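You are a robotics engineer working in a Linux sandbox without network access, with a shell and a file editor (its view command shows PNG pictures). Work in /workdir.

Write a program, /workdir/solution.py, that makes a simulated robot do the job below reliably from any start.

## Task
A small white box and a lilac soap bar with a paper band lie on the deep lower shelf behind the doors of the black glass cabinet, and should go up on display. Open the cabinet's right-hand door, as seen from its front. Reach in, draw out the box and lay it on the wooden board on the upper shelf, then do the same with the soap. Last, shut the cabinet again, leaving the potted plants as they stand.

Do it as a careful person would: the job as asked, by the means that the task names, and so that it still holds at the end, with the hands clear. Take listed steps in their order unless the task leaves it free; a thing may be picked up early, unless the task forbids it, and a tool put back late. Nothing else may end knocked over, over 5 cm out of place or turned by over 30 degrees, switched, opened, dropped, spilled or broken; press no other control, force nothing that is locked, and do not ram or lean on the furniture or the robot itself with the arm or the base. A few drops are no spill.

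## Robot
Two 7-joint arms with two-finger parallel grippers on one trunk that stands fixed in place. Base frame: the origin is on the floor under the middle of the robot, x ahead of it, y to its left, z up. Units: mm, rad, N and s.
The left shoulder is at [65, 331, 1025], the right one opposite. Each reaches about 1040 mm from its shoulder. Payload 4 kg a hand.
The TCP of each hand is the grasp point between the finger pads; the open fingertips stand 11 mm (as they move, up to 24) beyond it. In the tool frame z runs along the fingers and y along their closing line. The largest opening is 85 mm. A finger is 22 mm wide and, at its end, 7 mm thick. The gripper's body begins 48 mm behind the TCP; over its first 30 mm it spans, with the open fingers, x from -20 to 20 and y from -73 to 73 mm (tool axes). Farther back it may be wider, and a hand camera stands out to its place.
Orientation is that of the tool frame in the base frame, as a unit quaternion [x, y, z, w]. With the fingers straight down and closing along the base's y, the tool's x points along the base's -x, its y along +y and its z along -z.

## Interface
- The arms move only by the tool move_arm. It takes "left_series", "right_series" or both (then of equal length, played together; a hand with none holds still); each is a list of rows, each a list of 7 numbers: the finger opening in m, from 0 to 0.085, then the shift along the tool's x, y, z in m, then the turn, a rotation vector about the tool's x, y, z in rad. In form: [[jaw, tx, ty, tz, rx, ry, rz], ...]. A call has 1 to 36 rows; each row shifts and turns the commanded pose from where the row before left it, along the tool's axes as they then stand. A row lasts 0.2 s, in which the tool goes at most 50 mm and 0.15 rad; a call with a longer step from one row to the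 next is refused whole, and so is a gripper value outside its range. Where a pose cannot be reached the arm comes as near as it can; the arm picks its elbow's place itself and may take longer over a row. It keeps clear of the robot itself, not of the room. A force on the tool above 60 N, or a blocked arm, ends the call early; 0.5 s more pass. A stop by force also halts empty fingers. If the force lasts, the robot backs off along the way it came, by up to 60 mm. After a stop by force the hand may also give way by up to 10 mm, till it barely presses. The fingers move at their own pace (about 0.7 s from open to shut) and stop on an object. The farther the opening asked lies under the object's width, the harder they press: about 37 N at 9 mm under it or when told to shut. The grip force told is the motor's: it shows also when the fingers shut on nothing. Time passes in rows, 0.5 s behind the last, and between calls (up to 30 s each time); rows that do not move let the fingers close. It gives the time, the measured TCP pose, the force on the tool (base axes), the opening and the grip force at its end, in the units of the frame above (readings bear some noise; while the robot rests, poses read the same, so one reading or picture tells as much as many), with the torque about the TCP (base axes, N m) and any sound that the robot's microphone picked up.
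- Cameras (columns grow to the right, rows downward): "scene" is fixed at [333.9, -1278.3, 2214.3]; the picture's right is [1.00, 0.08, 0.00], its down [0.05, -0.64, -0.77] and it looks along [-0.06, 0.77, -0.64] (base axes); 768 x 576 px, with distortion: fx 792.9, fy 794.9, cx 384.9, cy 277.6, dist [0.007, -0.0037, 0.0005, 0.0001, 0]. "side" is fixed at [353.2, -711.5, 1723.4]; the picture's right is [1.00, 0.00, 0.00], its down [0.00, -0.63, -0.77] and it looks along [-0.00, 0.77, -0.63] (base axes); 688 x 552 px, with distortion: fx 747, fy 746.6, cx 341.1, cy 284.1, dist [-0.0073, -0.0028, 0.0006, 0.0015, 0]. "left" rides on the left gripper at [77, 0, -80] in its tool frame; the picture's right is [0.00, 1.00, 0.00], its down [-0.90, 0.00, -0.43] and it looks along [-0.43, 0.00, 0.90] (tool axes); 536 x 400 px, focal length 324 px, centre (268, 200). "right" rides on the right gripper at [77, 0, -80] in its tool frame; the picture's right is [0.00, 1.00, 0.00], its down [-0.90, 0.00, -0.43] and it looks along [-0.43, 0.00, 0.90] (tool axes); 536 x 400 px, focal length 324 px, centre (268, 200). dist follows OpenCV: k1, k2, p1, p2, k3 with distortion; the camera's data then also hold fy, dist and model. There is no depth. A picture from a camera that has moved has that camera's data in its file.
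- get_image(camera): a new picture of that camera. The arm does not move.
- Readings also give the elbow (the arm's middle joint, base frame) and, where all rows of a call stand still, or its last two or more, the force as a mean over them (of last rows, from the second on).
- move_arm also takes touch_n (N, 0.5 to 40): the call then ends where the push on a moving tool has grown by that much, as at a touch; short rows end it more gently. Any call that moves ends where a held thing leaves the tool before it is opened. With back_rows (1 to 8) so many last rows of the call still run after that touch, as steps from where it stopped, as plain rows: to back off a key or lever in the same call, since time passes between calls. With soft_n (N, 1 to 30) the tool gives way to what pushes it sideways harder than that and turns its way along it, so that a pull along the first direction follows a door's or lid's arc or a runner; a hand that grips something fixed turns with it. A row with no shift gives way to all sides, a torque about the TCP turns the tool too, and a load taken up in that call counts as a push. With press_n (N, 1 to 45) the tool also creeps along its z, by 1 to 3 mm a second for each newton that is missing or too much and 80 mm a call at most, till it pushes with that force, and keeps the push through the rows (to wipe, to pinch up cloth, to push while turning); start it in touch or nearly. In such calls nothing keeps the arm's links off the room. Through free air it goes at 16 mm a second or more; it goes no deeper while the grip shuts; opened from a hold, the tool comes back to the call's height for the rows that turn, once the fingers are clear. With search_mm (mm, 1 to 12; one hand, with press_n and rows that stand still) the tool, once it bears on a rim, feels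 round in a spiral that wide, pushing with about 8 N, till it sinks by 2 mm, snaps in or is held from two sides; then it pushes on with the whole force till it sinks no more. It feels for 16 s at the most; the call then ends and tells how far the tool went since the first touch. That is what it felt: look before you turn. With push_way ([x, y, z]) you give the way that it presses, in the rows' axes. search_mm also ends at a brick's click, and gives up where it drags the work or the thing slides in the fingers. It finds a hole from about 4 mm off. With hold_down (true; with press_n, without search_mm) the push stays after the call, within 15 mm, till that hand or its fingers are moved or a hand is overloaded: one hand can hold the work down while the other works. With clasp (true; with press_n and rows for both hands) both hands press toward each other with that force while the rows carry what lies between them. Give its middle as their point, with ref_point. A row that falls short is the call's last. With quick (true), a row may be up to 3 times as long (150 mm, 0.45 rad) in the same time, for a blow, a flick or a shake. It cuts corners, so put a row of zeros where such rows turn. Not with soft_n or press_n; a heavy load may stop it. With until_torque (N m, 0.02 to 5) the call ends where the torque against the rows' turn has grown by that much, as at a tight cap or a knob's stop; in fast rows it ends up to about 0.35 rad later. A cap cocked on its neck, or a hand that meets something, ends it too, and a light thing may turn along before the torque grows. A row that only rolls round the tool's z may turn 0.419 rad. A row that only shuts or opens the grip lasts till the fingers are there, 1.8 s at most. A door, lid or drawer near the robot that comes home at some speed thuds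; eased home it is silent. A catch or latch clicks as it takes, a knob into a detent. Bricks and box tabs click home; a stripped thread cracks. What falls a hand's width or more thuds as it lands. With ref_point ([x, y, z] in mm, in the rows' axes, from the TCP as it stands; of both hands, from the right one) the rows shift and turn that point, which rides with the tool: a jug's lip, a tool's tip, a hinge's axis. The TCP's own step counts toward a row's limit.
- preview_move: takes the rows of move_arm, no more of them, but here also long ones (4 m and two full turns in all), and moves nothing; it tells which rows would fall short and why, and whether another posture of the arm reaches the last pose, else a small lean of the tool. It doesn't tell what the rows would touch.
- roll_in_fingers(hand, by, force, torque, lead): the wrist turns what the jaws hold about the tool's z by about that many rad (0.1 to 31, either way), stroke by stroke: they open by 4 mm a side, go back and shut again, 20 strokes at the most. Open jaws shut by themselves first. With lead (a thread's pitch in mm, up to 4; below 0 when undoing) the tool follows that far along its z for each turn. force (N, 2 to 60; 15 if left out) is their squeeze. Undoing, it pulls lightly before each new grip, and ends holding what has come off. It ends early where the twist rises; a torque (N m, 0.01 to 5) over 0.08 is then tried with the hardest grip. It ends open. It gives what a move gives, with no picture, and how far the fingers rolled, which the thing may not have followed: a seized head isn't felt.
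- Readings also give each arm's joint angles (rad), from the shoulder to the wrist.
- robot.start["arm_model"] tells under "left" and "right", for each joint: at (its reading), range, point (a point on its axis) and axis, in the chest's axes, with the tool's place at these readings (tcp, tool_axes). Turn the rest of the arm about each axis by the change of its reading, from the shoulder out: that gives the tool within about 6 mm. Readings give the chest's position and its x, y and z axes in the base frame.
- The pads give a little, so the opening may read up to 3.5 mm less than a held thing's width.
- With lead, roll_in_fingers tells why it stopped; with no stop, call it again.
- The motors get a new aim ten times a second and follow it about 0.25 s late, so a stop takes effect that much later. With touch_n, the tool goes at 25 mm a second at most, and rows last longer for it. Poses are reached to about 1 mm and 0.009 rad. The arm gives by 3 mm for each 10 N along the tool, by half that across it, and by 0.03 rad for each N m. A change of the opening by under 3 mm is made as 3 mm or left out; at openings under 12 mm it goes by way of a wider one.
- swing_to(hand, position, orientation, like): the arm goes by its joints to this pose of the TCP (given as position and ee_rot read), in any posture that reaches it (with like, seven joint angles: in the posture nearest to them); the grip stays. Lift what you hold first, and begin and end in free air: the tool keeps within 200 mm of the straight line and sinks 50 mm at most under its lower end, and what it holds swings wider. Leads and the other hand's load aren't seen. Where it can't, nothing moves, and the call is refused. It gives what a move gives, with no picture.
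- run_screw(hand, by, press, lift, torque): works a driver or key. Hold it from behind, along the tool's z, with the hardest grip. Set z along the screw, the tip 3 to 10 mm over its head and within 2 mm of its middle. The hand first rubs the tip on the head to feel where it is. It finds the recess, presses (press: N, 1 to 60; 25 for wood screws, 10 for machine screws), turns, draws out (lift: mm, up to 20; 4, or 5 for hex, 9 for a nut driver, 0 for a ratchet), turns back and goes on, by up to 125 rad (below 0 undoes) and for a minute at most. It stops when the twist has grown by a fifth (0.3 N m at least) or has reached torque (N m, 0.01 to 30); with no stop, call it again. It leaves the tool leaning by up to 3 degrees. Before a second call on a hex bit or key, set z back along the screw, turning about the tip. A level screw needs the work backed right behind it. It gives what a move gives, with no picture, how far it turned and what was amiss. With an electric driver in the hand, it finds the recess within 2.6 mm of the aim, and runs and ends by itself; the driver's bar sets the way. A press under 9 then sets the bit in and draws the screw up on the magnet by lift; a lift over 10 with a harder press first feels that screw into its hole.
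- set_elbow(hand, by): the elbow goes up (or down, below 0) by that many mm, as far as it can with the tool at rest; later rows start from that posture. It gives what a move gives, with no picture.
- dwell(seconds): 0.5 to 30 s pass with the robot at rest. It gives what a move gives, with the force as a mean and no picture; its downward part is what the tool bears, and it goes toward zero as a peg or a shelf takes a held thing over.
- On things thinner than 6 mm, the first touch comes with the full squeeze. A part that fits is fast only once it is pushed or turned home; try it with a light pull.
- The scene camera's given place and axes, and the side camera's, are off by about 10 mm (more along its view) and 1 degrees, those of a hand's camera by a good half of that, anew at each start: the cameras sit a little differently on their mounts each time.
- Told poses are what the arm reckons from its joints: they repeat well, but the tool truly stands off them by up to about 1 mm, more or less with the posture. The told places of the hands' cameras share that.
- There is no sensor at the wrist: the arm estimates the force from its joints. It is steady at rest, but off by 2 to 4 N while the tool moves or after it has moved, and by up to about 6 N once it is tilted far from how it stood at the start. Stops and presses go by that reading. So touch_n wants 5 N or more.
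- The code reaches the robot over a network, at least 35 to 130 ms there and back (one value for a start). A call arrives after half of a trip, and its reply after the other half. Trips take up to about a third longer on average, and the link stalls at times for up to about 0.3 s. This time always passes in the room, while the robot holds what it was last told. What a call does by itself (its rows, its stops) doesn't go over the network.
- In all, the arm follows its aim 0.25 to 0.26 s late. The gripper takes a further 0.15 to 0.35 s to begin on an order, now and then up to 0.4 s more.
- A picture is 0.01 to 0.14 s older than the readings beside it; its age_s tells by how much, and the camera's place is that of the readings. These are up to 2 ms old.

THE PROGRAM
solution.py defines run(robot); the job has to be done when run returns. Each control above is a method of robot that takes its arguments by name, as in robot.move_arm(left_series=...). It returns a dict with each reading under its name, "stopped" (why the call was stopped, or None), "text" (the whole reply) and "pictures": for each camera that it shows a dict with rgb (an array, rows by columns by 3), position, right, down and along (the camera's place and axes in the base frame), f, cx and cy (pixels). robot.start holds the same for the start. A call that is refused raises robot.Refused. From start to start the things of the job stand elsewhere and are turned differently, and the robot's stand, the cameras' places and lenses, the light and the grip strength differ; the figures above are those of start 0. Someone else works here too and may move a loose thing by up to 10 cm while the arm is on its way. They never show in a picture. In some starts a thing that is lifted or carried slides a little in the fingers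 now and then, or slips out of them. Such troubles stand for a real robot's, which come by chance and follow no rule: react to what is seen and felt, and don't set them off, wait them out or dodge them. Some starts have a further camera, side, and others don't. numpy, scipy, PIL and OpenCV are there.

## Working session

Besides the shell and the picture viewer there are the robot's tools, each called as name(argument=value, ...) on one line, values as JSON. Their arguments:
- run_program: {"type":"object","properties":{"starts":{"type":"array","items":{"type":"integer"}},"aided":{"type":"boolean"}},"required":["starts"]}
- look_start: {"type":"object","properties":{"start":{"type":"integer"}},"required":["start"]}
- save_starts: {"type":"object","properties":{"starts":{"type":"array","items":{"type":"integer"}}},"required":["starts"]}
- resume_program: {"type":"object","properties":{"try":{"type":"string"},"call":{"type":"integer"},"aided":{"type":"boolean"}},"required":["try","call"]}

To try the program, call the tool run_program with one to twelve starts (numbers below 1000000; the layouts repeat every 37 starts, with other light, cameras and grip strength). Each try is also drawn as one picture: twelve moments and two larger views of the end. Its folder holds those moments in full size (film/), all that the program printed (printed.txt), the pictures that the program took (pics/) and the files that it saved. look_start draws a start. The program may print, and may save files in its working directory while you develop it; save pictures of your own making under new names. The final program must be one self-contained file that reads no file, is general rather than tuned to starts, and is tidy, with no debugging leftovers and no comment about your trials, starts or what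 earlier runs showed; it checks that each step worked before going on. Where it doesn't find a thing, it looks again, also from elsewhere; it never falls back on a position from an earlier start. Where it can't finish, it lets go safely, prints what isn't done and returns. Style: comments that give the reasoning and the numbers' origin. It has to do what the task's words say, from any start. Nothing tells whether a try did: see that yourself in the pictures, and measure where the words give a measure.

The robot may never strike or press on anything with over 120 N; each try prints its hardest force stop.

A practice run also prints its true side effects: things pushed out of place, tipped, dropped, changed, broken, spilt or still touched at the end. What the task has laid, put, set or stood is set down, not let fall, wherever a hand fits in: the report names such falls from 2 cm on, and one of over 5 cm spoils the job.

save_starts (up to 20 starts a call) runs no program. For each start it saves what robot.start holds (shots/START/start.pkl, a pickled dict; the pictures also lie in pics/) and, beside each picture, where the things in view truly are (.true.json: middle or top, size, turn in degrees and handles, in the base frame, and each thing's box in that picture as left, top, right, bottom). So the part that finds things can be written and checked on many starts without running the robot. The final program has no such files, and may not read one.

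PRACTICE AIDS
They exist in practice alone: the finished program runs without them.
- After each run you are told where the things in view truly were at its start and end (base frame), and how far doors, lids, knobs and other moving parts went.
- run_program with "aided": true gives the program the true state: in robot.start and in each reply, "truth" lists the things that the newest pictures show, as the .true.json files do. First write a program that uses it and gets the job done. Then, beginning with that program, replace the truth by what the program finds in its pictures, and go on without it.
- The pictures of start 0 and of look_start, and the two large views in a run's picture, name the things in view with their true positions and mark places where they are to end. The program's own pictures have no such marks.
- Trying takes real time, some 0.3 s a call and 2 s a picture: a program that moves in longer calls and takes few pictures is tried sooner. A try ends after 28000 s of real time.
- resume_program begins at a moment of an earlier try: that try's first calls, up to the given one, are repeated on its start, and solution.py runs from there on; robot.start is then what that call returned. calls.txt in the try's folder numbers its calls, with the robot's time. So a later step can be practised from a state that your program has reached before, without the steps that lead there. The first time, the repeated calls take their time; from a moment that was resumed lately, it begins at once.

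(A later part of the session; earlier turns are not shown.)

```bash
cd /workdir && cat p5_sight.py
```

```text
from collections import namedtuple
import cv2
from p4_body import *


class Edges:
    """Samples on the straight edges of a rigid thing, in its own frame."""

    def __init__(self, *parts):
        self.point, self.along, self.faces, self.radius, self.shade, self.inner = (np.concatenate(a).astype(np.float32) for a in zip(*parts))

    def in_the_open(self, eye, boxes):
        """Those that show from an eye, with none of the boxes in between."""
        rays, _, shows = self.seen_from(eye)
        crossings = (boxes - eye) / (rays[:, None, None] + 1e-6)
        enter, leave = crossings.min(axis=2).max(axis=2), crossings.max(axis=2).min(axis=2)
        through = (np.minimum(leave, 1) - np.maximum(enter, 0)) * np.linalg.norm(rays, axis=1, keepdims=True)
        shows &= through.max(axis=1) < 2
        return Edges([values[shows] for values in vars(self).values()])

    def seen_from(self, eye):
        ray = self.point - eye[..., None, :]
        first, second = (np.einsum("...ni,ni->...n", ray, self.faces[:, k]) < 0 for k in (0, 1))
        normal = np.cross(self.along, ray)
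        outward = np.einsum("...ni,ni->...n", normal, self.faces[:, 0] + self.faces[:, 1] * (1 - 2 * self.inner[:, None]))
        normal *= (np.sign(outward) / (np.sqrt(np.einsum("...i,...i", normal, normal)) + 1e-6))[..., None]
        return ray + normal * self.radius[:, None], normal, np.where(self.inner > 0, second, first != second)


def edge(start, end, faces, gap, radius=0.0, shade=0.0, inner=False):
    start, end = np.array([start, end], float)
    count = int(np.linalg.norm(end - start) / gap) + 1
    points = start + (np.arange(count)[:, None] + 0.5) / count * (end - start)
    return (points,) + tuple(np.repeat([value], count, axis=0) for value in (unit(end - start), faces, radius, shade, inner))


def block(low, high, gap, radius=0.0, shade=0.0, ways=(0, 1, 2)):
    """The edges of a block with rounded corners; they count where they form its outline."""
    corners, parts = np.array([low, high], float) + [[radius], [-radius]], []
    for way in ways:
        a, b = (way + 1) % 3, (way + 2) % 3
        for i, j in ((0, 0), (0, 1), (1, 0), (1, 1)):
            ends = corners.copy()
            ends[:, a], ends[:, b] = corners[i, a], corners[j, b]
            parts.append(edge(*ends, np.eye(3)[[a, b]] * [[2 * i - 1], [2 * j - 1]], gap, radius, shade))
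    return parts


def sample(image, pixels):
    flat = pixels.reshape(-1, pixels.shape[-2], 2).astype(np.float32)
    return cv2.remap(image, flat, None, cv2.INTER_LINEAR, borderMode=cv2.BORDER_REPLICATE).reshape(pixels.shape[:-1] + image.shape[2:])


def ramp(values, zero, one):
    return np.clip((values - zero) / (one - zero), 0, 1)


class View:
    """A picture, prepared for finding edges, with its camera."""

    def __init__(self, picture):
        self.eye, self.axes = np.array(picture["position"], float), np.array([picture[k] for k in ("right", "down", "along")], float).T
        self.axes = Rotation.from_matrix(self.axes).as_matrix()
        self.focal, self.centre = np.array([picture["f"], picture.get("fy", picture["f"])]), np.array([picture["cx"], picture["cy"]]) - 0.5
        self.rgb = rgb = np.ascontiguousarray(picture["rgb"], np.uint8)
        if "dist" in picture:
            rgb = cv2.undistort(rgb, np.vstack([np.c_[np.diag(self.focal), self.centre], [0, 0, 1]]), np.array(picture["dist"], float))
        self.tone = np.log(cv2.GaussianBlur(rgb.astype(np.float32), (0, 0), 0.8) + 16)
        self.size, self.hidden = np.array(rgb.shape[1::-1]), np.zeros(rgb.shape[:2], np.uint8)
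        self.slopes = [cv2.Sobel(self.tone, cv2.CV_32F, 1 - k, k, scale=1 / 8) for k in (0, 1)]
        strongest = np.argmax(np.hypot(*self.slopes), axis=2)[..., None]
        dx, dy = (np.take_along_axis(slope, strongest, axis=2)[..., 0] for slope in self.slopes)
        self.faint = max(0.014, 2.0 * float(np.median(np.hypot(dx, dy))))
        lines = cv2.Canny(*((1000 * d).astype(np.int16) for d in (dx, dy)), 1000 * self.faint, 1800 * self.faint, L2gradient=True) > 0
        way = np.arctan2(dy, dx)
        self.distances = np.array([cv2.distanceTransform((~lines | (np.abs(wrap(way - k * np.pi / 12, np.pi)) > 0.24)).astype(np.uint8), cv2.DIST_L2, 3)
                                   for k in range(12)])
        some = np.minimum(self.distances[:, ::9, ::9], 99).reshape(12, 1, -1)
        self.chance = 0.05 + np.maximum(0, 1 - (some / np.arange(0.5, 60, dtype=np.float32)[:, None]) ** 2).mean(axis=2)
        red, green, blue = np.moveaxis(self.tone, 2, 0)
        warm, purple, glare = red - blue, red + blue - 2 * green, 0.7 * ramp(np.maximum(red, blue), 5.52, 5.58)
        white, tan = ramp(green, 4.5, 4.9) * ramp(warm, 0.3, 0.15) * ramp(purple, 0.16, 0.09), ramp(warm, 0.1, 0.25)
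        self.paint = np.array([white, np.maximum(ramp(purple, 0.04, 0.11) * ramp(warm, 0.3, 0.15), glare), np.maximum(tan, glare), np.maximum(tan, 0.3 * white)])

    def camera(self, origins, yaws, errors=None):
        """The camera, with its errors, as it stands in level frames (n)."""
        eye, axes = (self.eye, self.axes) if errors is None else corrected(self.eye, self.axes, errors)
        back = turn(np.multiply.outer(yaws, [0, 0, -1]))
        return np.einsum("...ij,...j->...i", back, eye - origins), back @ axes

    def painted(self, spots, paints, eye, axes):
        """How well the picture has their paint (0..1) at spots on a thing, and which of them show."""
        _, (column, row), clear = self.pixels((spots - eye[..., None, :]) @ axes)
        return self.paint[paints, row, column], clear

    def pixels(self, rays):
        """Where rays in the camera's axes meet the picture, and whether they do so in the open."""
        pixels = rays[..., :2] / np.maximum(rays[..., 2:], 1.0) * self.focal.astype(rays.dtype) + self.centre.astype(rays.dtype)
        inside = np.clip(pixels, 2, (self.size - 3).astype(rays.dtype))
        column, row = np.moveaxis((inside + 0.5).astype(np.int32), -1, 0)
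        return pixels, (column, row), (inside == pixels).all(axis=-1) & (rays[..., 2] > 20) & (self.hidden[row, column] == 0)

    def hide(self, clouds):
        """Leave out what lies behind convex bodies, each given by points in the base frame."""
        for rays in (np.asarray(clouds) - self.eye) @ self.axes:
            if rays[:, 2].max() > 20:
                rays[:, 2] = np.maximum(rays[:, 2], 10)
                cv2.fillConvexPoly(self.hidden, cv2.convexHull(np.rint(self.pixels(rays)[0]).astype(np.int32)), 1)

    def trace(self, edges, eye, axes):
        rays, normals, shows = edges.seen_from(eye.astype(np.float32))
        rays, normals = rays @ axes.astype(np.float32), normals @ axes[..., :2].astype(np.float32)
        pixels, cells, clear = self.pixels(rays)
        return pixels, cells, normals, rays[..., 2], shows & clear

    def evidence(self, edges, eye, axes, slack):
        """For cameras (n) in a thing's frame: the log odds that its edges are there, slack mm allowed, rather than clutter."""
        _, (column, row), normals, depth, shows = self.trace(edges, eye, axes)
        way = np.rint(np.arctan2(normals[..., 1], normals[..., 0]) * (12 / np.pi)).astype(np.int32) % 12
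        width = 1.3 + slack * float(self.focal[0]) / np.maximum(depth, 20)
        fit = np.maximum(0, 1 - (self.distances[way, row, column] / width) ** 2)
        return (np.log(0.35 + 0.65 * fit / self.chance[way, np.minimum(width, 59).astype(np.int32)]) * shows).sum(axis=-1)

    def offsets(self, pixels, normals, shade, reach):
        """How far along its normal each sample's edge lies in the picture, and the trust in that."""
        steps = np.arange(-int(reach) - 2, int(reach) + 3)
        dx, dy = (sample(slope, pixels[:, None] + steps[:, None] * normals[:, None]) for slope in self.slopes)
        x, y = normals[:, 0, None, None], normals[:, 1, None, None]
        rise, slant = dx * x + dy * y, np.linalg.norm(dy * x - dx * y, axis=2)
        strength = np.linalg.norm(rise, axis=2) / 3 ** 0.5
        before, peak, after = strength[:, :-2], strength[:, 1:-1], strength[:, 2:]
        offset = steps[1:-1] + 0.5 * (after - before) / np.maximum(2 * peak - before - after, 1e-6)
        sound = (strength > slant) & (strength > 0.7 * self.faint) & (shade[:, None] * rise.sum(axis=2) <= 0)
        trust = ((peak >= before) & (peak > after) & sound[:, 1:-1]) * peak / (peak + 2 * self.faint) * np.maximum(0, 1 - (offset / (reach + 0.5)) ** 2) ** 2
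        best = np.arange(len(trust)), trust.argmax(axis=1)
        return np.where(trust[best] > 0, offset[best], 0), trust[best]


def climb(score, guesses, spread, slack, rng, rounds=5, kept=60, brood=12):
    """Keeps the best guesses and scatters new ones round them, ever closer. Gives the last ones, the best first."""
    for k in range(rounds + 1):
        scores = np.concatenate([score(guesses[i:i + 500], slack * 0.65 ** k) for i in range(0, len(guesses), 500)])
        best = guesses[np.argsort(-scores)[:kept]]
        guesses = np.concatenate([best, best.repeat(brood, axis=0) + rng.normal(size=(len(best) * brood, best.shape[1])) * spread * 0.65 ** k])
    return best


def settle(sights, guess, prior, doubt, reaches=(6, 4, 3, 2, 2, 1.5)):
    """Least squares of edges against pictures. sights(values) lists (view, edges, eye, axes) for values (n, count).

    Gives the values, their standard errors, and for each sight the samples that were found and that should show."""
    values, nudges = np.array(guess, float), np.vstack([np.zeros(len(guess)), np.diag(doubt) * 0.02])
    for reach in reaches:
        information, pull, tally = np.eye(len(values)), (prior - values) / doubt, []
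        for view, edges, eye, axes in sights(values + nudges):
            pixels, _, normals, _, shows = view.trace(edges, eye, axes)
            shows = shows[0]
            if not shows.any():
                tally.append((0, 0))
                continue
            pixels, normals = pixels[:, shows], unit(normals[0, shows])
            offset, trust = view.offsets(pixels[0], normals, edges.shade[shows], reach)
            slope = ((pixels[1:] - pixels[0]) * normals).sum(axis=2) / 0.02
            information += (slope * trust) @ slope.T
            pull += slope @ (trust * offset)
            tally.append(((trust > 0.1).sum(), shows.sum()))
        values = values + np.linalg.solve(information, pull) * doubt
    return values, np.sqrt(np.diag(np.linalg.inv(information))) * doubt, np.array(tally)


def corrected(eye, axes, errors):
    """A camera after shifts (mm) and turns (rad) along its own axes, errors (n, 6)."""
    return eye + errors[..., :3] @ axes.T, axes @ turn(errors[..., 3:])


def pad_edges(opening):
    half, tip, parts = opening / 2, tip_reach(opening), []
    x, y, z = np.eye(3)
    for side in (-1, 1):
        face, inner, outer = side * (half + np.array([-0.4, 0.9, 6.1]))
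        parts += [edge((11, inner, tip - 37.3), (11, inner, tip - 3.5), (-side * y, x), 3, shade=1, inner=True),
                  edge((11, outer, tip - 37.3), (11, outer, tip - 3.5), (side * y, x), 3, inner=True),
                  edge((11, inner, tip - 3.5), (11, outer, tip - 3.5), (z, x), 1, inner=True),
                  edge((11, inner, tip - 37.3), (11, outer, tip - 37.3), (-z, x), 1, inner=True),
                  edge((-7, face, tip - 0.2), (7, face, tip - 0.2), (z, -side * y), 3, inner=True),
                  edge((-10.8, face, tip - 29), (-10.8, face, tip - 5), (-x, -side * y), 3, inner=True)]
    return Edges(*parts)


def finger_hulls(opening):
    half, tip = opening / 2, tip_reach(opening)
    sections = [[(11.8, half - 1.2, half + 7, tip + 0.8), (11.8, half - 1.2, half + 7, tip - 39)],
                [(8, half, half + 12, tip - 6), (9, half, half + 17, tip - 40)],
                [(14.5, half + 1, half + 19, tip - 38), (20, 4, 32, -70)],
                [(14.5, half + 10, half + 24, tip - 44), (14.5, 30, 75, -60)]]
    return np.array([[(a * x, side * y, z) for x, *ys, z in pair for y in ys for a in (-1, 1)] for pair in sections for side in (-1, 1)])


BALL = unit(np.array([p for p in np.ndindex(3, 3, 3) if p != (1, 1, 1)]) - 1) * 1.05

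MOUNT_DOUBT = np.array([3.5, 3.5, 7.0, 0.006, 0.006, 0.006])


def fit_mount(view, pads, eye, axes, rng):
    """Where a hand's camera truly sits, from the pads in its picture: the share of their edges found, its eye and its axes."""
    def score(errors, slack):
        return view.evidence(pads, *corrected(eye, axes, errors), slack) - ((errors / MOUNT_DOUBT) ** 2).sum(axis=1)

    guesses = rng.normal(size=(2500, 6)) * MOUNT_DOUBT * [1.6, 1.6, 1.6, 0.5, 0.5, 0.5]
    guess = climb(score, guesses, MOUNT_DOUBT * [0.4, 0.4, 0.5, 0.3, 0.3, 0.3], 2.0, rng, 4, 40)[0]
    errors, _, ((found, shown),) = settle(lambda errors: [(view, pads) + corrected(eye, axes, errors)], guess, np.zeros(6), MOUNT_DOUBT)
    return (found / max(shown, 1),) + corrected(eye, axes, errors)


# low corner, high corner, rounding, shade, the ways that the edges run
LEAF = [((1, 3, 750), (10, 17, 1344), 0, -1, [2]), ((1, 318, 750), (10, 333, 1344), 0, -1, [2]),
        ((1, 17, 749), (10, 318, 751), 0, -1, [1]), ((1, 17, 1328), (10, 318, 1344), 0, -1, [1]),
        ((-0.4, 157, 751), (5.8, 163.2, 1225), 3, -1, [2]), ((-0.4, 172.8, 751), (5.8, 179, 1225), 3, -1, [2]),
        ((-33.7, 320.2, 1012), (-26.3, 327.6, 1104), 3.6, 0, [2]),
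        ((-24, 320.2, 999.5), (0, 327.6, 1007), 3.6, 0, [0]), ((-24, 320.2, 1109), (0, 327.6, 1116.5), 3.6, 0, [0])]
POSTS = [((9, -22.3, 335), (30.4, -1.5, 1354), 0, -1, [2]), ((407, -22.3, 335), (428.4, -1.5, 1354), 0, -1, [2])]
CARCASS = POSTS + [((a, 672 - e, c), (d, 672 - b, f), *rest) for (a, b, c), (d, e, f), *rest in POSTS + LEAF] + [
    ((-4, -29.5, 1354), (433, 701.5, 1419), 0, -1, [0, 1]), ((20, -12.5, 712), (428, 684.5, 743), 0, 0, [0, 1]),
    ((21, -9.5, 302), (412, 681.5, 340), 0, -1, [0, 1]), ((5, 419, 419), (7, 653, 708), 0, 1, [1, 2]),
    ((410, -1.5, 743), (420, 678, 1354), 0, 1, [1]), ((30, 678, 743), (410, 688, 1354), 0, 1, [0])]
OPAQUE = np.array([piece[:2] for piece in CARCASS + LEAF if not piece[2]], float)


def edges_of(pieces, gap):
    return Edges(*[part for low, high, *rest in pieces for part in block(low, high, gap / 3 if low[0] < -20 else gap, *rest)])


def cameras_in(view, places, errors=None):
    """A view's camera, with its errors, in the frames of cabinets whose handles stand at places (n, [x, y, yaw])."""
    eye, axes = view.camera(places * [1, 1, 0], places[:, 2], errors)
    return eye + HANDLE * [1, 1, 0], axes


def find_cabinet(views, rng, place=None):
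    """Fits the shut cabinet to views, near a place or anywhere before the robot.

    Gives the place, and for each view the edge samples that were found and that should show."""
    if place is None:
        edges = edges_of(CARCASS + LEAF, 90)
        grid = np.stack(np.meshgrid(np.arange(250, 851, 30), np.arange(-500, 701, 30), np.arange(-1.2, 1.21, 0.08)), axis=-1).reshape(-1, 3)
        place = climb(lambda places, slack: sum(view.evidence(edges, *cameras_in(view, places), slack + view.doubt[2]) for view in views),
                      grid, [15, 15, 0.04], 24, rng, 3)[0]
    edges = edges_of(CARCASS + LEAF, 25)
    shown = [edges.in_the_open(cameras_in(view, place[None])[0][0], OPAQUE) for view in views]
    place = climb(lambda places, slack: sum(view.evidence(edges, *cameras_in(view, places), slack + view.doubt[2]) / view.doubt[0] for view, edges in zip(views, shown)),
                  place + rng.normal(size=(400, 3)) * [10, 10, 0.02], [5, 5, 0.01], 8, rng, 4, 20, 8)[0]
    errors = []
    for view, edges in zip(views, shown):
        def score(errors, slack):
            return view.evidence(edges, *cameras_in(view, np.tile(place, (len(errors), 1)), errors), slack) - ((errors / view.doubt) ** 2).sum(axis=1)

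        errors.append(climb(score, rng.normal(size=(600, 6)) * view.doubt * 1.3, view.doubt * 0.4, view.doubt[2], rng, 5, 20, 8)[0])

    def sights(values):
        return [(view, shown[k]) + cameras_in(view, values[:, :3], values[:, 3 + 6 * k:9 + 6 * k]) for k, view in enumerate(views)]

    values, _, tally = settle(sights, np.r_[place, np.ravel(errors)], np.r_[place, 0 * np.ravel(errors)],
                                  np.r_[40, 40, 0.1, np.ravel([view.doubt for view in views])], (4, 3, 2, 2))
    return values[:3], tally


WHITE, LILAC, TAN, WOOD = range(4)
Sighting = namedtuple("Sighting", "place odds doubt shown found")


class Looks:
    """A block's outline and the paint on its top, about its middle."""

    def __init__(self, size, rounding, paint, band=0.0):
        half, gap, (x, y, z) = size / 2, size[0] / 14, np.eye(3)
        parts = block(-half, half, gap, rounding)
        for side in (-1, 1) if band else ():
            parts.append(edge((side * band, rounding - half[1], half[2]), (side * band, half[1] - rounding, half[2]), (side * x, z), gap, inner=True))
        self.size, self.edges = size, Edges(*parts)
        self.spots = np.array([(a, b, 1) for a in (-0.8, -0.65, -0.25, 0, 0.25, 0.65, 0.8) for b in (-0.7, 0, 0.7)]) * half
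        self.paints = np.where(np.abs(self.spots[:, 0]) < band, TAN, paint)

    def colour(self, view, eye, axes):
        fit, shows = view.painted(self.spots, self.paints, eye, axes)
        return (np.log(0.15 + 1.5 * fit) * shows).sum(axis=-1) - 30 * ~shows.any(axis=-1)

    def odds(self, view, eye, axes, slack):
        return view.evidence(self.edges, eye, axes, slack) + self.colour(view, eye, axes)

    def find(self, view, camera, places, slack, rng):
        """The best of places (u, v, yaw), settled; camera(places) is the view's camera as the block would see it."""
        places = places[np.argsort(-self.colour(view, *camera(places)))[:4000]]
        place = climb(lambda places, slack: self.odds(view, *camera(places), slack), places, slack * np.array([0.7, 0.7, 0.012]), slack, rng, 6, 50, 10)[0]
        reaches = np.maximum([5, 3, 2, 2], min(700 / np.linalg.norm(camera(place)[0]), 4))
        place, doubt, ((found, shown),) = settle(lambda places: [(view, self.edges) + camera(places)], place, place, np.array([6.0, 6.0, 0.15]), reaches)
        return Sighting(place, self.odds(view, *camera(place), 0.6), doubt[:2].max(), self.shown(view, *camera(place)), found / max(shown, 1))

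    def shown(self, view, eye, axes):
        return view.trace(self.edges, eye, axes)[-1].sum() / self.edges.seen_from(eye)[2].sum()


HAND_DOUBT, FIXED_DOUBT = np.array([1, 1, 1, 0.004, 0.004, 0.004]), np.array([7, 7, 14, 0.01, 0.01, 0.01])


class Eyes(Body):
    def __init__(self, robot):
        super().__init__(robot)
        self.mounts = {hand: (-1.0,) for hand in self.arms}

    def view(self, camera, picture=None):
        """A camera's picture with the robot itself blanked out."""
        view = View(picture or self.robot.get_image(camera=camera)["pictures"][camera])
        view.doubt = HAND_DOUBT if camera in self.arms else FIXED_DOUBT
        if camera in self.arms:
            (at, axes), opening = self.pose(camera), min(self.width(camera), 85.0)
            if self.mounts[camera][0] < 0.8 and not self.held:
                mount = fit_mount(view, pad_edges(opening), (view.eye - at) @ axes, axes.T @ view.axes, self.rng)
                print("mount", camera, mount[:2])  #DEV
                self.mounts[camera] = max(self.mounts[camera], mount, key=lambda mount: mount[0])
            view.eye, view.axes = at + axes @ self.mounts[camera][1], axes @ self.mounts[camera][2]
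            view.hide(finger_hulls(opening) @ axes.T + at)
        for hand in set(self.arms) - {camera}:
            at, radius = self.balls(hand)
            view.hide(at[:, None] + BALL * (radius[:, None, None] + 8))
        return view
```

```bash
cd /workdir && cat p6_door.py p7_things.py
```

```text
from p5_sight import *

OTHER = {"left": "right", "right": "left"}
BAR_HEADING, BAR_OPENING, BAR_BACK = np.radians(45), 24.0, 45.0


class Cell(Eyes):
    def __init__(self, robot):
        super().__init__(robot)
        self.cabinet, self.door, self.things, self.first_views = None, 0.0, [], []
        self.way, self.open_grips, self.bar_offset, self.at_door = None, None, np.zeros(3), False

    def place_cabinet(self, views, anywhere=False):
        """Fit the cabinet to the first views and these; gives the edge samples found, and those that should show, in each."""
        place = None if anywhere else np.r_[self.cabinet.to_base(HANDLE)[:2], self.cabinet.yaw]
        (x, y, yaw), tally = find_cabinet(self.first_views + views, self.rng, place)
        self.cabinet = Frame(*Frame(x, y, yaw).to_base(-HANDLE)[:2], yaw)
        print("cabinet", self.cabinet.origin.round(1), np.degrees(yaw).round(2), tally.tolist())  #DEV
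        return tally

    def locate(self):
        self.first_views = [self.view(camera, picture) for camera, picture in self.robot.start["pictures"].items()]
        for roll in (0.7, -0.7, None):
            found, shown = self.place_cabinet([], anywhere=True).T
            near = np.array([view.doubt is HAND_DOUBT for view in self.first_views])
            if found[near].sum() > max(100, 0.65 * shown[near].sum()):
                return
            for hand in self.arms if roll else ():
                at, axes = self.aim[hand]
                self.glide(hand, [at], [axes @ about_z(roll)], 30, touch_n=8)
                self.first_views.append(self.view(hand))
                self.glide(hand, [at], [axes], 30)
        if found.sum() < 0.55 * shown.sum():
            raise Stuck("the cabinet wasn't found")

    def sight_door(self):
        """Measure the door's angle with the right hand's camera; tells whether the door was made out."""
        view, changes = self.view("right"), np.linspace(-0.3, 0.3, 401)
        odds = view.evidence(edges_of(LEAF, 12), *view.camera(self.cabinet.origin, self.cabinet.yaw + self.door + changes), 0.5)
        change = changes[np.argmax(odds - 25 * (np.abs(changes) > 0.012))]
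        print("door seen %.1f change %.1f odds %.0f next %.0f" % (np.degrees(self.door), np.degrees(change), odds.max(), odds[np.abs(changes - change) > 0.02].max()))  #DEV
        if odds.max() > 70 and abs(change) > 0.012:
            self.door, self.bar_offset = max(self.door + change, 0.0), np.zeros(3)
        return odds.max() > 70

    def space(self, hand, opening=None, door=None, alone=False, touching=False, overhead=MONSTERA):
        at, radius = self.balls(OTHER[hand])
        other = (at[:9], radius[:9]) if alone else (at, radius)
        leaf = self.cabinet.turned(self.door if door is None else door)
        opening = self.jaw[hand] if opening is None else opening
        solids = [(self.cabinet, np.concatenate([CABINET, FAR_HANDLE, ROOM, overhead])), (leaf, DOOR)]
        solids += [thing.solid(self.cabinet) for thing in self.things if thing.centre is not None]
        if touching:
            return Space(self.arms[hand], [], other, opening, touchable=solids)
        load = self.held.balls() if self.held and self.held.hand == hand else ()
        return Space(self.arms[hand], solids + [(leaf, NEAR_HANDLE)], other, opening, load)

    def duck(self, hand):
        """A wrist that starts among the monstera's low leaves goes straight down first, and back if need be."""
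        at, radius = self.balls(hand)
        near = box_distance(self.cabinet.from_base(at), MONSTERA[1:2]) - radius < 25
        if near.any():
            space, (position, axes) = self.space(hand, overhead=MONSTERA[:1]), self.aim[hand]
            depth = (at[:, 2] + radius)[near].max() - MONSTERA[1, 0, 2] + 25
            shifts = np.array([(-back, 0, -depth) for back in (0, 20, 40, 70)]) @ self.cabinet.rot.T
            lines, follows = space.arm.track(np.tile(self.joints(hand), (4, 1)), *straight((position, axes), (position + shifts, np.array([axes] * 4))))
            rooms = np.minimum(space.clearance(lines), 30).mean(axis=1) - 100 * ~follows.all(axis=1) - np.arange(4)
            print("duck", hand, depth, rooms)  #DEV
            self.shift(hand, shifts[np.argmax(rooms)], 15)

    def make_way(self, hand, balls, doors=()):
        """Move an idle arm out of the room that the other arm and the door will sweep."""
        arm, here = self.arms[hand], self.joints(hand)
        swept = Space(arm, [(self.cabinet.turned(angle), np.concatenate([DOOR, NEAR_HANDLE])) for angle in doors], balls)
        if swept.clearance(here)[0] > 28:
            return
        anywhere = self.rng.uniform(arm.easy_low, arm.easy_high, (4000, 7))
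        known = np.array([here, self.robot.start[hand + "_joint angles"]])[np.arange(4000) % 2]
        goals = np.clip(known + (anywhere - known) * self.rng.random((4000, 1)), arm.easy_low + 0.1, arm.easy_high - 0.1)
        goals = goals[self.space(hand).clearance(goals) > 30]
        goals = goals[swept.clearance(goals) > 30]
        print('make way', len(goals))  #DEV
        if self.travel(self.space(hand), goals[:400]) is None:
            raise Stuck(f"the {hand} arm finds no place to wait")

    def bar_pose(self, angle, way, back=0.0):
        """Tool poses that hold the handle's bar 11 mm inside the foremost corner of the pads."""
        pitch, up, rate = np.transpose(way)
        leaf, heading = self.cabinet.turned(angle), np.clip(BAR_HEADING + rate * angle, -1.0, 1.0)
        corner = 24 * np.cos(pitch) + 11 * np.sin(pitch)
        place = HANDLE + self.bar_offset - level(heading) * (corner - 11 + back)[..., None] + np.multiply.outer(15 * np.sin(pitch) + 12, [0, 0, 1])
        return leaf.to_base(place), leaf.rot @ aimed(heading, pitch, up)

    def bar_poses(self, angles, back=0.0):
        return map(np.array, zip(*(self.bar_pose(angle, self.way, back) for angle in angles)))

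    def door_ways(self, widest, let_go):
        """Ways (pitch, camera side, turn in the fingers) that swing the door farthest, with their postures."""
        arm, grips = self.arms["right"], []
        for pitch in np.radians([0, 20, 35, 45, 55]):
            for up in (1, -1):
                grips += [np.r_[q, pitch, up, 0] for q in arm.postures(*self.bar_pose(0, (pitch, up, 0), BAR_BACK), 36)]
        grips = np.reshape(grips, (-1, 10))
        grips = grips[arm.easy(grips[:, :7]) & (self.space("right", BAR_OPENING, 0, alone=True).clearance(grips[:, :7]) > 15)]
        if not len(grips):
            raise Stuck("the handle is out of reach")
        grips = grips[self.rng.integers(len(grips), size=2500)]
        paths, ways, best = grips[:, None, :7], grips[:, 7:], None
        ways[:, 2] = self.rng.uniform(-1.8, 0.2, len(ways))
        for angle in np.arange(0, widest + 0.01, np.radians(5)):
            space = self.space("right", 8.0, angle, alone=True, touching=True)
            q, good = arm.refine(paths[:, -1], *self.bar_pose(angle, ways), 8)
            good &= arm.easy(q) & (space.clearance(q) > (20 if angle > 0.2 else 5))
            paths, ways = np.concatenate([paths, q[:, None]], axis=1)[good], ways[good]
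            if len(ways) < 4:
                break
            free = np.ones(len(ways), bool)
            if let_go:
                q, free = arm.refine(paths[:, -1], *self.bar_pose(angle, ways, BAR_BACK), 8)
                free &= arm.easy(q) & (space.clearance(q) > 20)
            if free.sum() >= 4:
                best = angle, paths[free], ways[free]
        if best is None:
            raise Stuck("the door can't be swung from here")
        return best

    def ease(self, axes):
        """Shift the grip point so that the force along these axes of the door dies down."""
        force = self.force("right") @ self.cabinet.turned(self.door).rot * axes
        self.bar_offset = self.bar_offset + 0.15 * (force - np.clip(force, -3, 3))

    def to_bar(self, back, step=15.0, **options):
        return self.glide("right", *self.bar_poses([self.door], back), step, **options)

    def take_handle(self):
        """From just before the handle: look at it, go in and grip its bar, which is 8 mm thick."""
        for _ in range(4):
            self.grip("right", BAR_OPENING)
            if self.door > 0:
                self.sight_door()
            else:
                self.place_cabinet([self.view("right")])
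            self.to_bar(BAR_BACK)
            if not self.to_bar(0.0, 5, touch_n=8) and 5 < self.grip("right", 0) < 12:
                print("handle", self.width("right"), self.force("right"))  #DEV
                self.ease([self.door == 0, 1, 1])
                self.at_door = True
                return
            self.leave_handle()
        raise Stuck("the handle can't be gripped")

    def leave_handle(self):
        self.grip("right", BAR_OPENING)
        self.at_door = False
        self.to_bar(BAR_BACK)

    def swing_part(self, angles, **options):
        """One call along the door's arc; tells whether the door came along."""
        stopped = self.send("right", *self.bar_poses(angles), loaded=True, **options)
        if stopped:
            angles = np.linspace(self.door, angles[-1], 100)
            angles = angles[[np.argmin(np.linalg.norm(next(self.bar_poses(angles)) - self.pose("right")[0], axis=1))]]
        self.door = max(angles[-1], 0.0)
        print("door %.1f" % np.degrees(self.door), (self.force("right") @ self.cabinet.turned(self.door).rot).round(1), self.width("right"), self.bar_offset.round(1), self.now.get("heard"))  #DEV
        return not stopped and self.width("right") > 4

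    def swing_door(self, angle, step=3.0):
        for _ in range(3):
            angles = np.linspace(self.door, angle, int(np.degrees(abs(angle - self.door)) / step) + 2)[1:]
            for part in np.array_split(angles, (len(angles) + 7) // 8):
                if not self.swing_part(part):
                    break
                self.ease([0, 1, 1])
            else:
                return
            self.leave_handle()
            self.sight_door()
            self.take_handle()
        raise Stuck("the door doesn't follow the hand")

    def open_door(self, let_go):
        for hand in self.arms:
            self.duck(hand)
        widest, paths, ways = self.door_ways(np.radians(100 if let_go else 90), let_go)
        costs = 300 * np.abs(ways[:, 2])
        self.jaw["right"] = BAR_OPENING
        plan = self.search(self.space("right", alone=True), paths[:, 0], costs, 30.0)
        if plan is None:
            raise Stuck("no way to the handle")
        k = np.argmin(sweep(paths[:, 0], plan[0][-1]) + 0.01 * costs)
        self.make_way("left", self.balls("right", np.vstack([plan[0][::4], paths[k, ::2]])), np.linspace(0.2, widest, 7))
        if not self.follow(self.space("right"), *plan) and self.travel(self.space("right"), paths[k, :1]) is None:
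            raise Stuck("no way to the handle")
        self.way, self.open_grips = ways[k], (paths[:, -1], ways)
        print("way", np.degrees(widest), self.way)  #DEV
        self.take_handle()
        self.swing_door(np.radians(4), 1.0)
        self.swing_door(widest)
        if let_go:
            self.leave_handle()

    def shut_door(self):
        if not self.at_door:
            q, ways = self.open_grips
            q, good = self.arms["right"].refine(q, *self.bar_pose(self.door, ways, BAR_BACK), 8)
            self.jaw["right"] = BAR_OPENING
            k = self.travel(self.space("right"), q[good])
            if k is None:
                raise Stuck("no way back to the handle")
            self.way = ways[good][k]
            self.take_handle()
        angles = np.linspace(self.door, 0, 12)
        path = self.arms["right"].track(self.joints("right"), *self.bar_poses(angles))[0][0]
        self.make_way("left", self.balls("right", path), angles)
        for push in (10, 18, 28):
            self.swing_door(np.radians(3))
            self.swing_part(np.radians(np.linspace(2.5, -push / 10, 9)), touch_n=push)
            clicked = "click" in str(self.now.get("heard"))
            self.leave_handle()
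            if self.sight_door() and self.door < 0.012 or clicked:
                self.door = 0.0
                positions, axes = self.bar_pose(0.0, np.tile(self.way, (4, 1)), np.array([130.0, 110.0, 90.0, 70.0]))
                self.reach(self.space("right"), positions[:, None], axes[:, None])
                return
            self.take_handle()
        raise Stuck("the door doesn't stay shut")
from p6_door import *

PITCH = np.radians(32)
GRIP_HEIGHT = 25.5
CORNERS = np.array(list(np.ndindex(2, 2, 2))) - 0.5
SHELF_PLACES = np.stack(np.meshgrid(np.arange(25, 400, 12), np.arange(15, 400, 12), np.arange(18) * np.pi / 18), axis=-1).reshape(-1, 3)


class Thing:
    """A block that lies level in the cabinet. Its centre and yaw are in the cabinet's frame; the centre is None while unknown."""

    def __init__(self, name, size, rounding=0.5, paint=WHITE, band=0.0, squeeze=0.0):
        self.name, self.squeeze = name, squeeze
        self.flat, self.on_side = (Looks(np.array(size, float)[order], rounding, paint, band) for order in ([0, 1, 2], [0, 2, 1]))
        self.looks, self.fallen, self.centre, self.yaw = self.flat, False, None, 0.0

    @property
    def size(self):
        return self.looks.size

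    @property
    def foot(self):
        return self.centre[2] - self.size[2] / 2

    @property
    def top(self):
        return self.centre[2] + self.size[2] / 2

    def solid(self, cabinet):
        half = self.size / 2
        return cabinet.turned(self.yaw, self.centre), np.array([[-half, half]]) + [0, 0, self.centre[2]]

    def corners(self, margin=0.0):
        return (CORNERS * (self.size + 2 * margin)) @ about_z(self.yaw).T + self.centre

    def distance(self, points):
        return block_distance(points, self.centre, np.asarray(self.yaw), self.size)

    def inset(self, points):
        """How far inside the outline, seen from above, all of the points (..., n, 3) lie."""
        return (self.size[:2] / 2 - np.abs((points - self.centre) @ about_z(self.yaw))[..., :2]).min(axis=(-1, -2))

    def is_near(self, centre, yaw, slack):
        return self.centre is not None and np.linalg.norm(self.centre - centre) < slack and abs(wrap(self.yaw - yaw, np.pi)) < 0.08


class Load:
    """A thing in the fingers, gripped by its long sides or across them, at a distance along from its middle."""

    def __init__(self, thing, hand, across, along):
        self.thing, self.hand, self.skew, self.width = thing, hand, across * np.pi / 2, thing.size[0 if across else 1]
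        self.middle = np.array([-along, 0.0, thing.size[2] / 2 - GRIP_HEIGHT])
        self.front, self.opening = thing.size[1 if across else 0] / 2 - along, min(85.0, self.width + 16)

    def in_tool(self, points):
        return (points @ about_z(self.skew).T + self.middle) @ aimed(0.0, PITCH)

    def balls(self):
        size = self.thing.size
        ring = outline(np.zeros(3), np.zeros(()), np.maximum(size - size[2] + 6, 1))
        return np.c_[self.in_tool(ring), np.full(len(ring), size[2] / 2 + 2)]


class Watcher(Cell):
    """Keeps track of the loose things with a hand's camera."""

    def __init__(self, robot):
        super().__init__(robot)
        self.box = Thing("box", (100, 40, 26), squeeze=10.0)
        self.soap = Thing("soap", (74.5, 50, 26), 3.7, LILAC, band=18.0, squeeze=24.0)
        self.board = Thing("board", (219, 139.2, 14), 3.5, WOOD)
        self.things = [self.box, self.soap, self.board]

    def on_show(self, thing):
        if thing.centre is None or self.board.centre is None:
            return False
        return abs(thing.foot - BOARD_TOP) < 5 and self.board.inset(thing.corners()) > -8

    def camera_for(self, view, height):
        """Gives the view's camera in the frames of blocks at places (u, v, yaw) with their middle at a height."""
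        return lambda places: view.camera(self.cabinet.to_base(places * [1, 1, 0] + [0, 0, height]), places[..., 2] + self.cabinet.yaw)

    def fit(self, view, looks, foot, places, slack):
        height = foot + looks.size[2] / 2
        sighting = looks.find(view, self.camera_for(view, height), places, slack, self.rng)
        return sighting, looks, np.r_[sighting.place[:2], height]

    def search_shelf(self, view, thing, upper):
        """The likeliest place for a thing on one of the shelves. What has fallen may lie on its side."""
        fits = []
        for looks in (thing.flat, thing.on_side) if thing.fallen else (thing.flat,):
            fit = self.fit(view, looks, UPPER if thing is self.board else BOARD_TOP if upper else LOWER, SHELF_PLACES, 9.0)
            if upper and thing is not self.board and self.board.centre is not None and self.board.inset(fit[2][None]) < 0:
                fit = self.fit(view, looks, UPPER, SHELF_PLACES, 9.0)
            fits.append(fit)
        return max(fits, key=lambda fit: fit[0].odds)

    def sight(self, view, thing, upper):
        """Bring a thing's place up to date: it is found anew, confirmed, lost, or out of sight and left as it was."""
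        best = self.search_shelf(view, thing, upper)
        sure = best[0].odds > 40 and best[0].shown > 0.4 and best[0].found > 0.78 and best[0].doubt < 2
        near = None
        if thing.centre is not None and (thing.centre[2] > UPPER) == upper:
            place = np.r_[thing.centre[:2], thing.yaw]
            near = self.fit(view, thing.looks, thing.foot, place + self.rng.normal(size=(300, 3)) * [3, 3, 0.04], 3.0)
            if not sure or best[0].odds < near[0].odds + 10:
                best, sure = near, near[0].odds > 15 and near[0].found > 0.65
                if sure and near[0].doubt > 2:
                    print("    ", thing.name, "glimpsed", near[0])  #DEV
                    return
                if not sure and thing.looks.shown(view, *self.camera_for(view, thing.centre[2])(place)) > 0.3:
                    print("    ", thing.name, "LOST", near[0])  #DEV
                    thing.centre = None
        self.note(thing, best, near, sure)  #DEV
        if sure:
            thing.looks, thing.centre, thing.yaw = best[1], best[2], wrap(best[0].place[2], np.pi)

    def note(self, *args):  #DEV
        pass  #DEV

    def look(self, hand):
        """Take a picture and go through the things on the camera's side of the glass shelf."""
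        view = self.view(hand)
        upper, loose = view.eye[2] > UPPER + 60, [self.box, self.soap]
        if self.held:
            at, axes = self.pose(hand)
            view.hide([self.held.in_tool(CORNERS * (self.held.thing.size + [10, 8, 20]) - [0, 0, 6]) @ axes.T + at])
            loose.remove(self.held.thing)
        if upper:
            hidden = view.hidden.copy()
            for thing in loose:
                if thing.centre is not None and thing.centre[2] > UPPER:
                    view.hide([self.cabinet.to_base(thing.corners(3.0))])
            self.sight(view, self.board, upper)
            view.hidden = hidden
        for thing in loose:
            self.sight(view, thing, upper)
```

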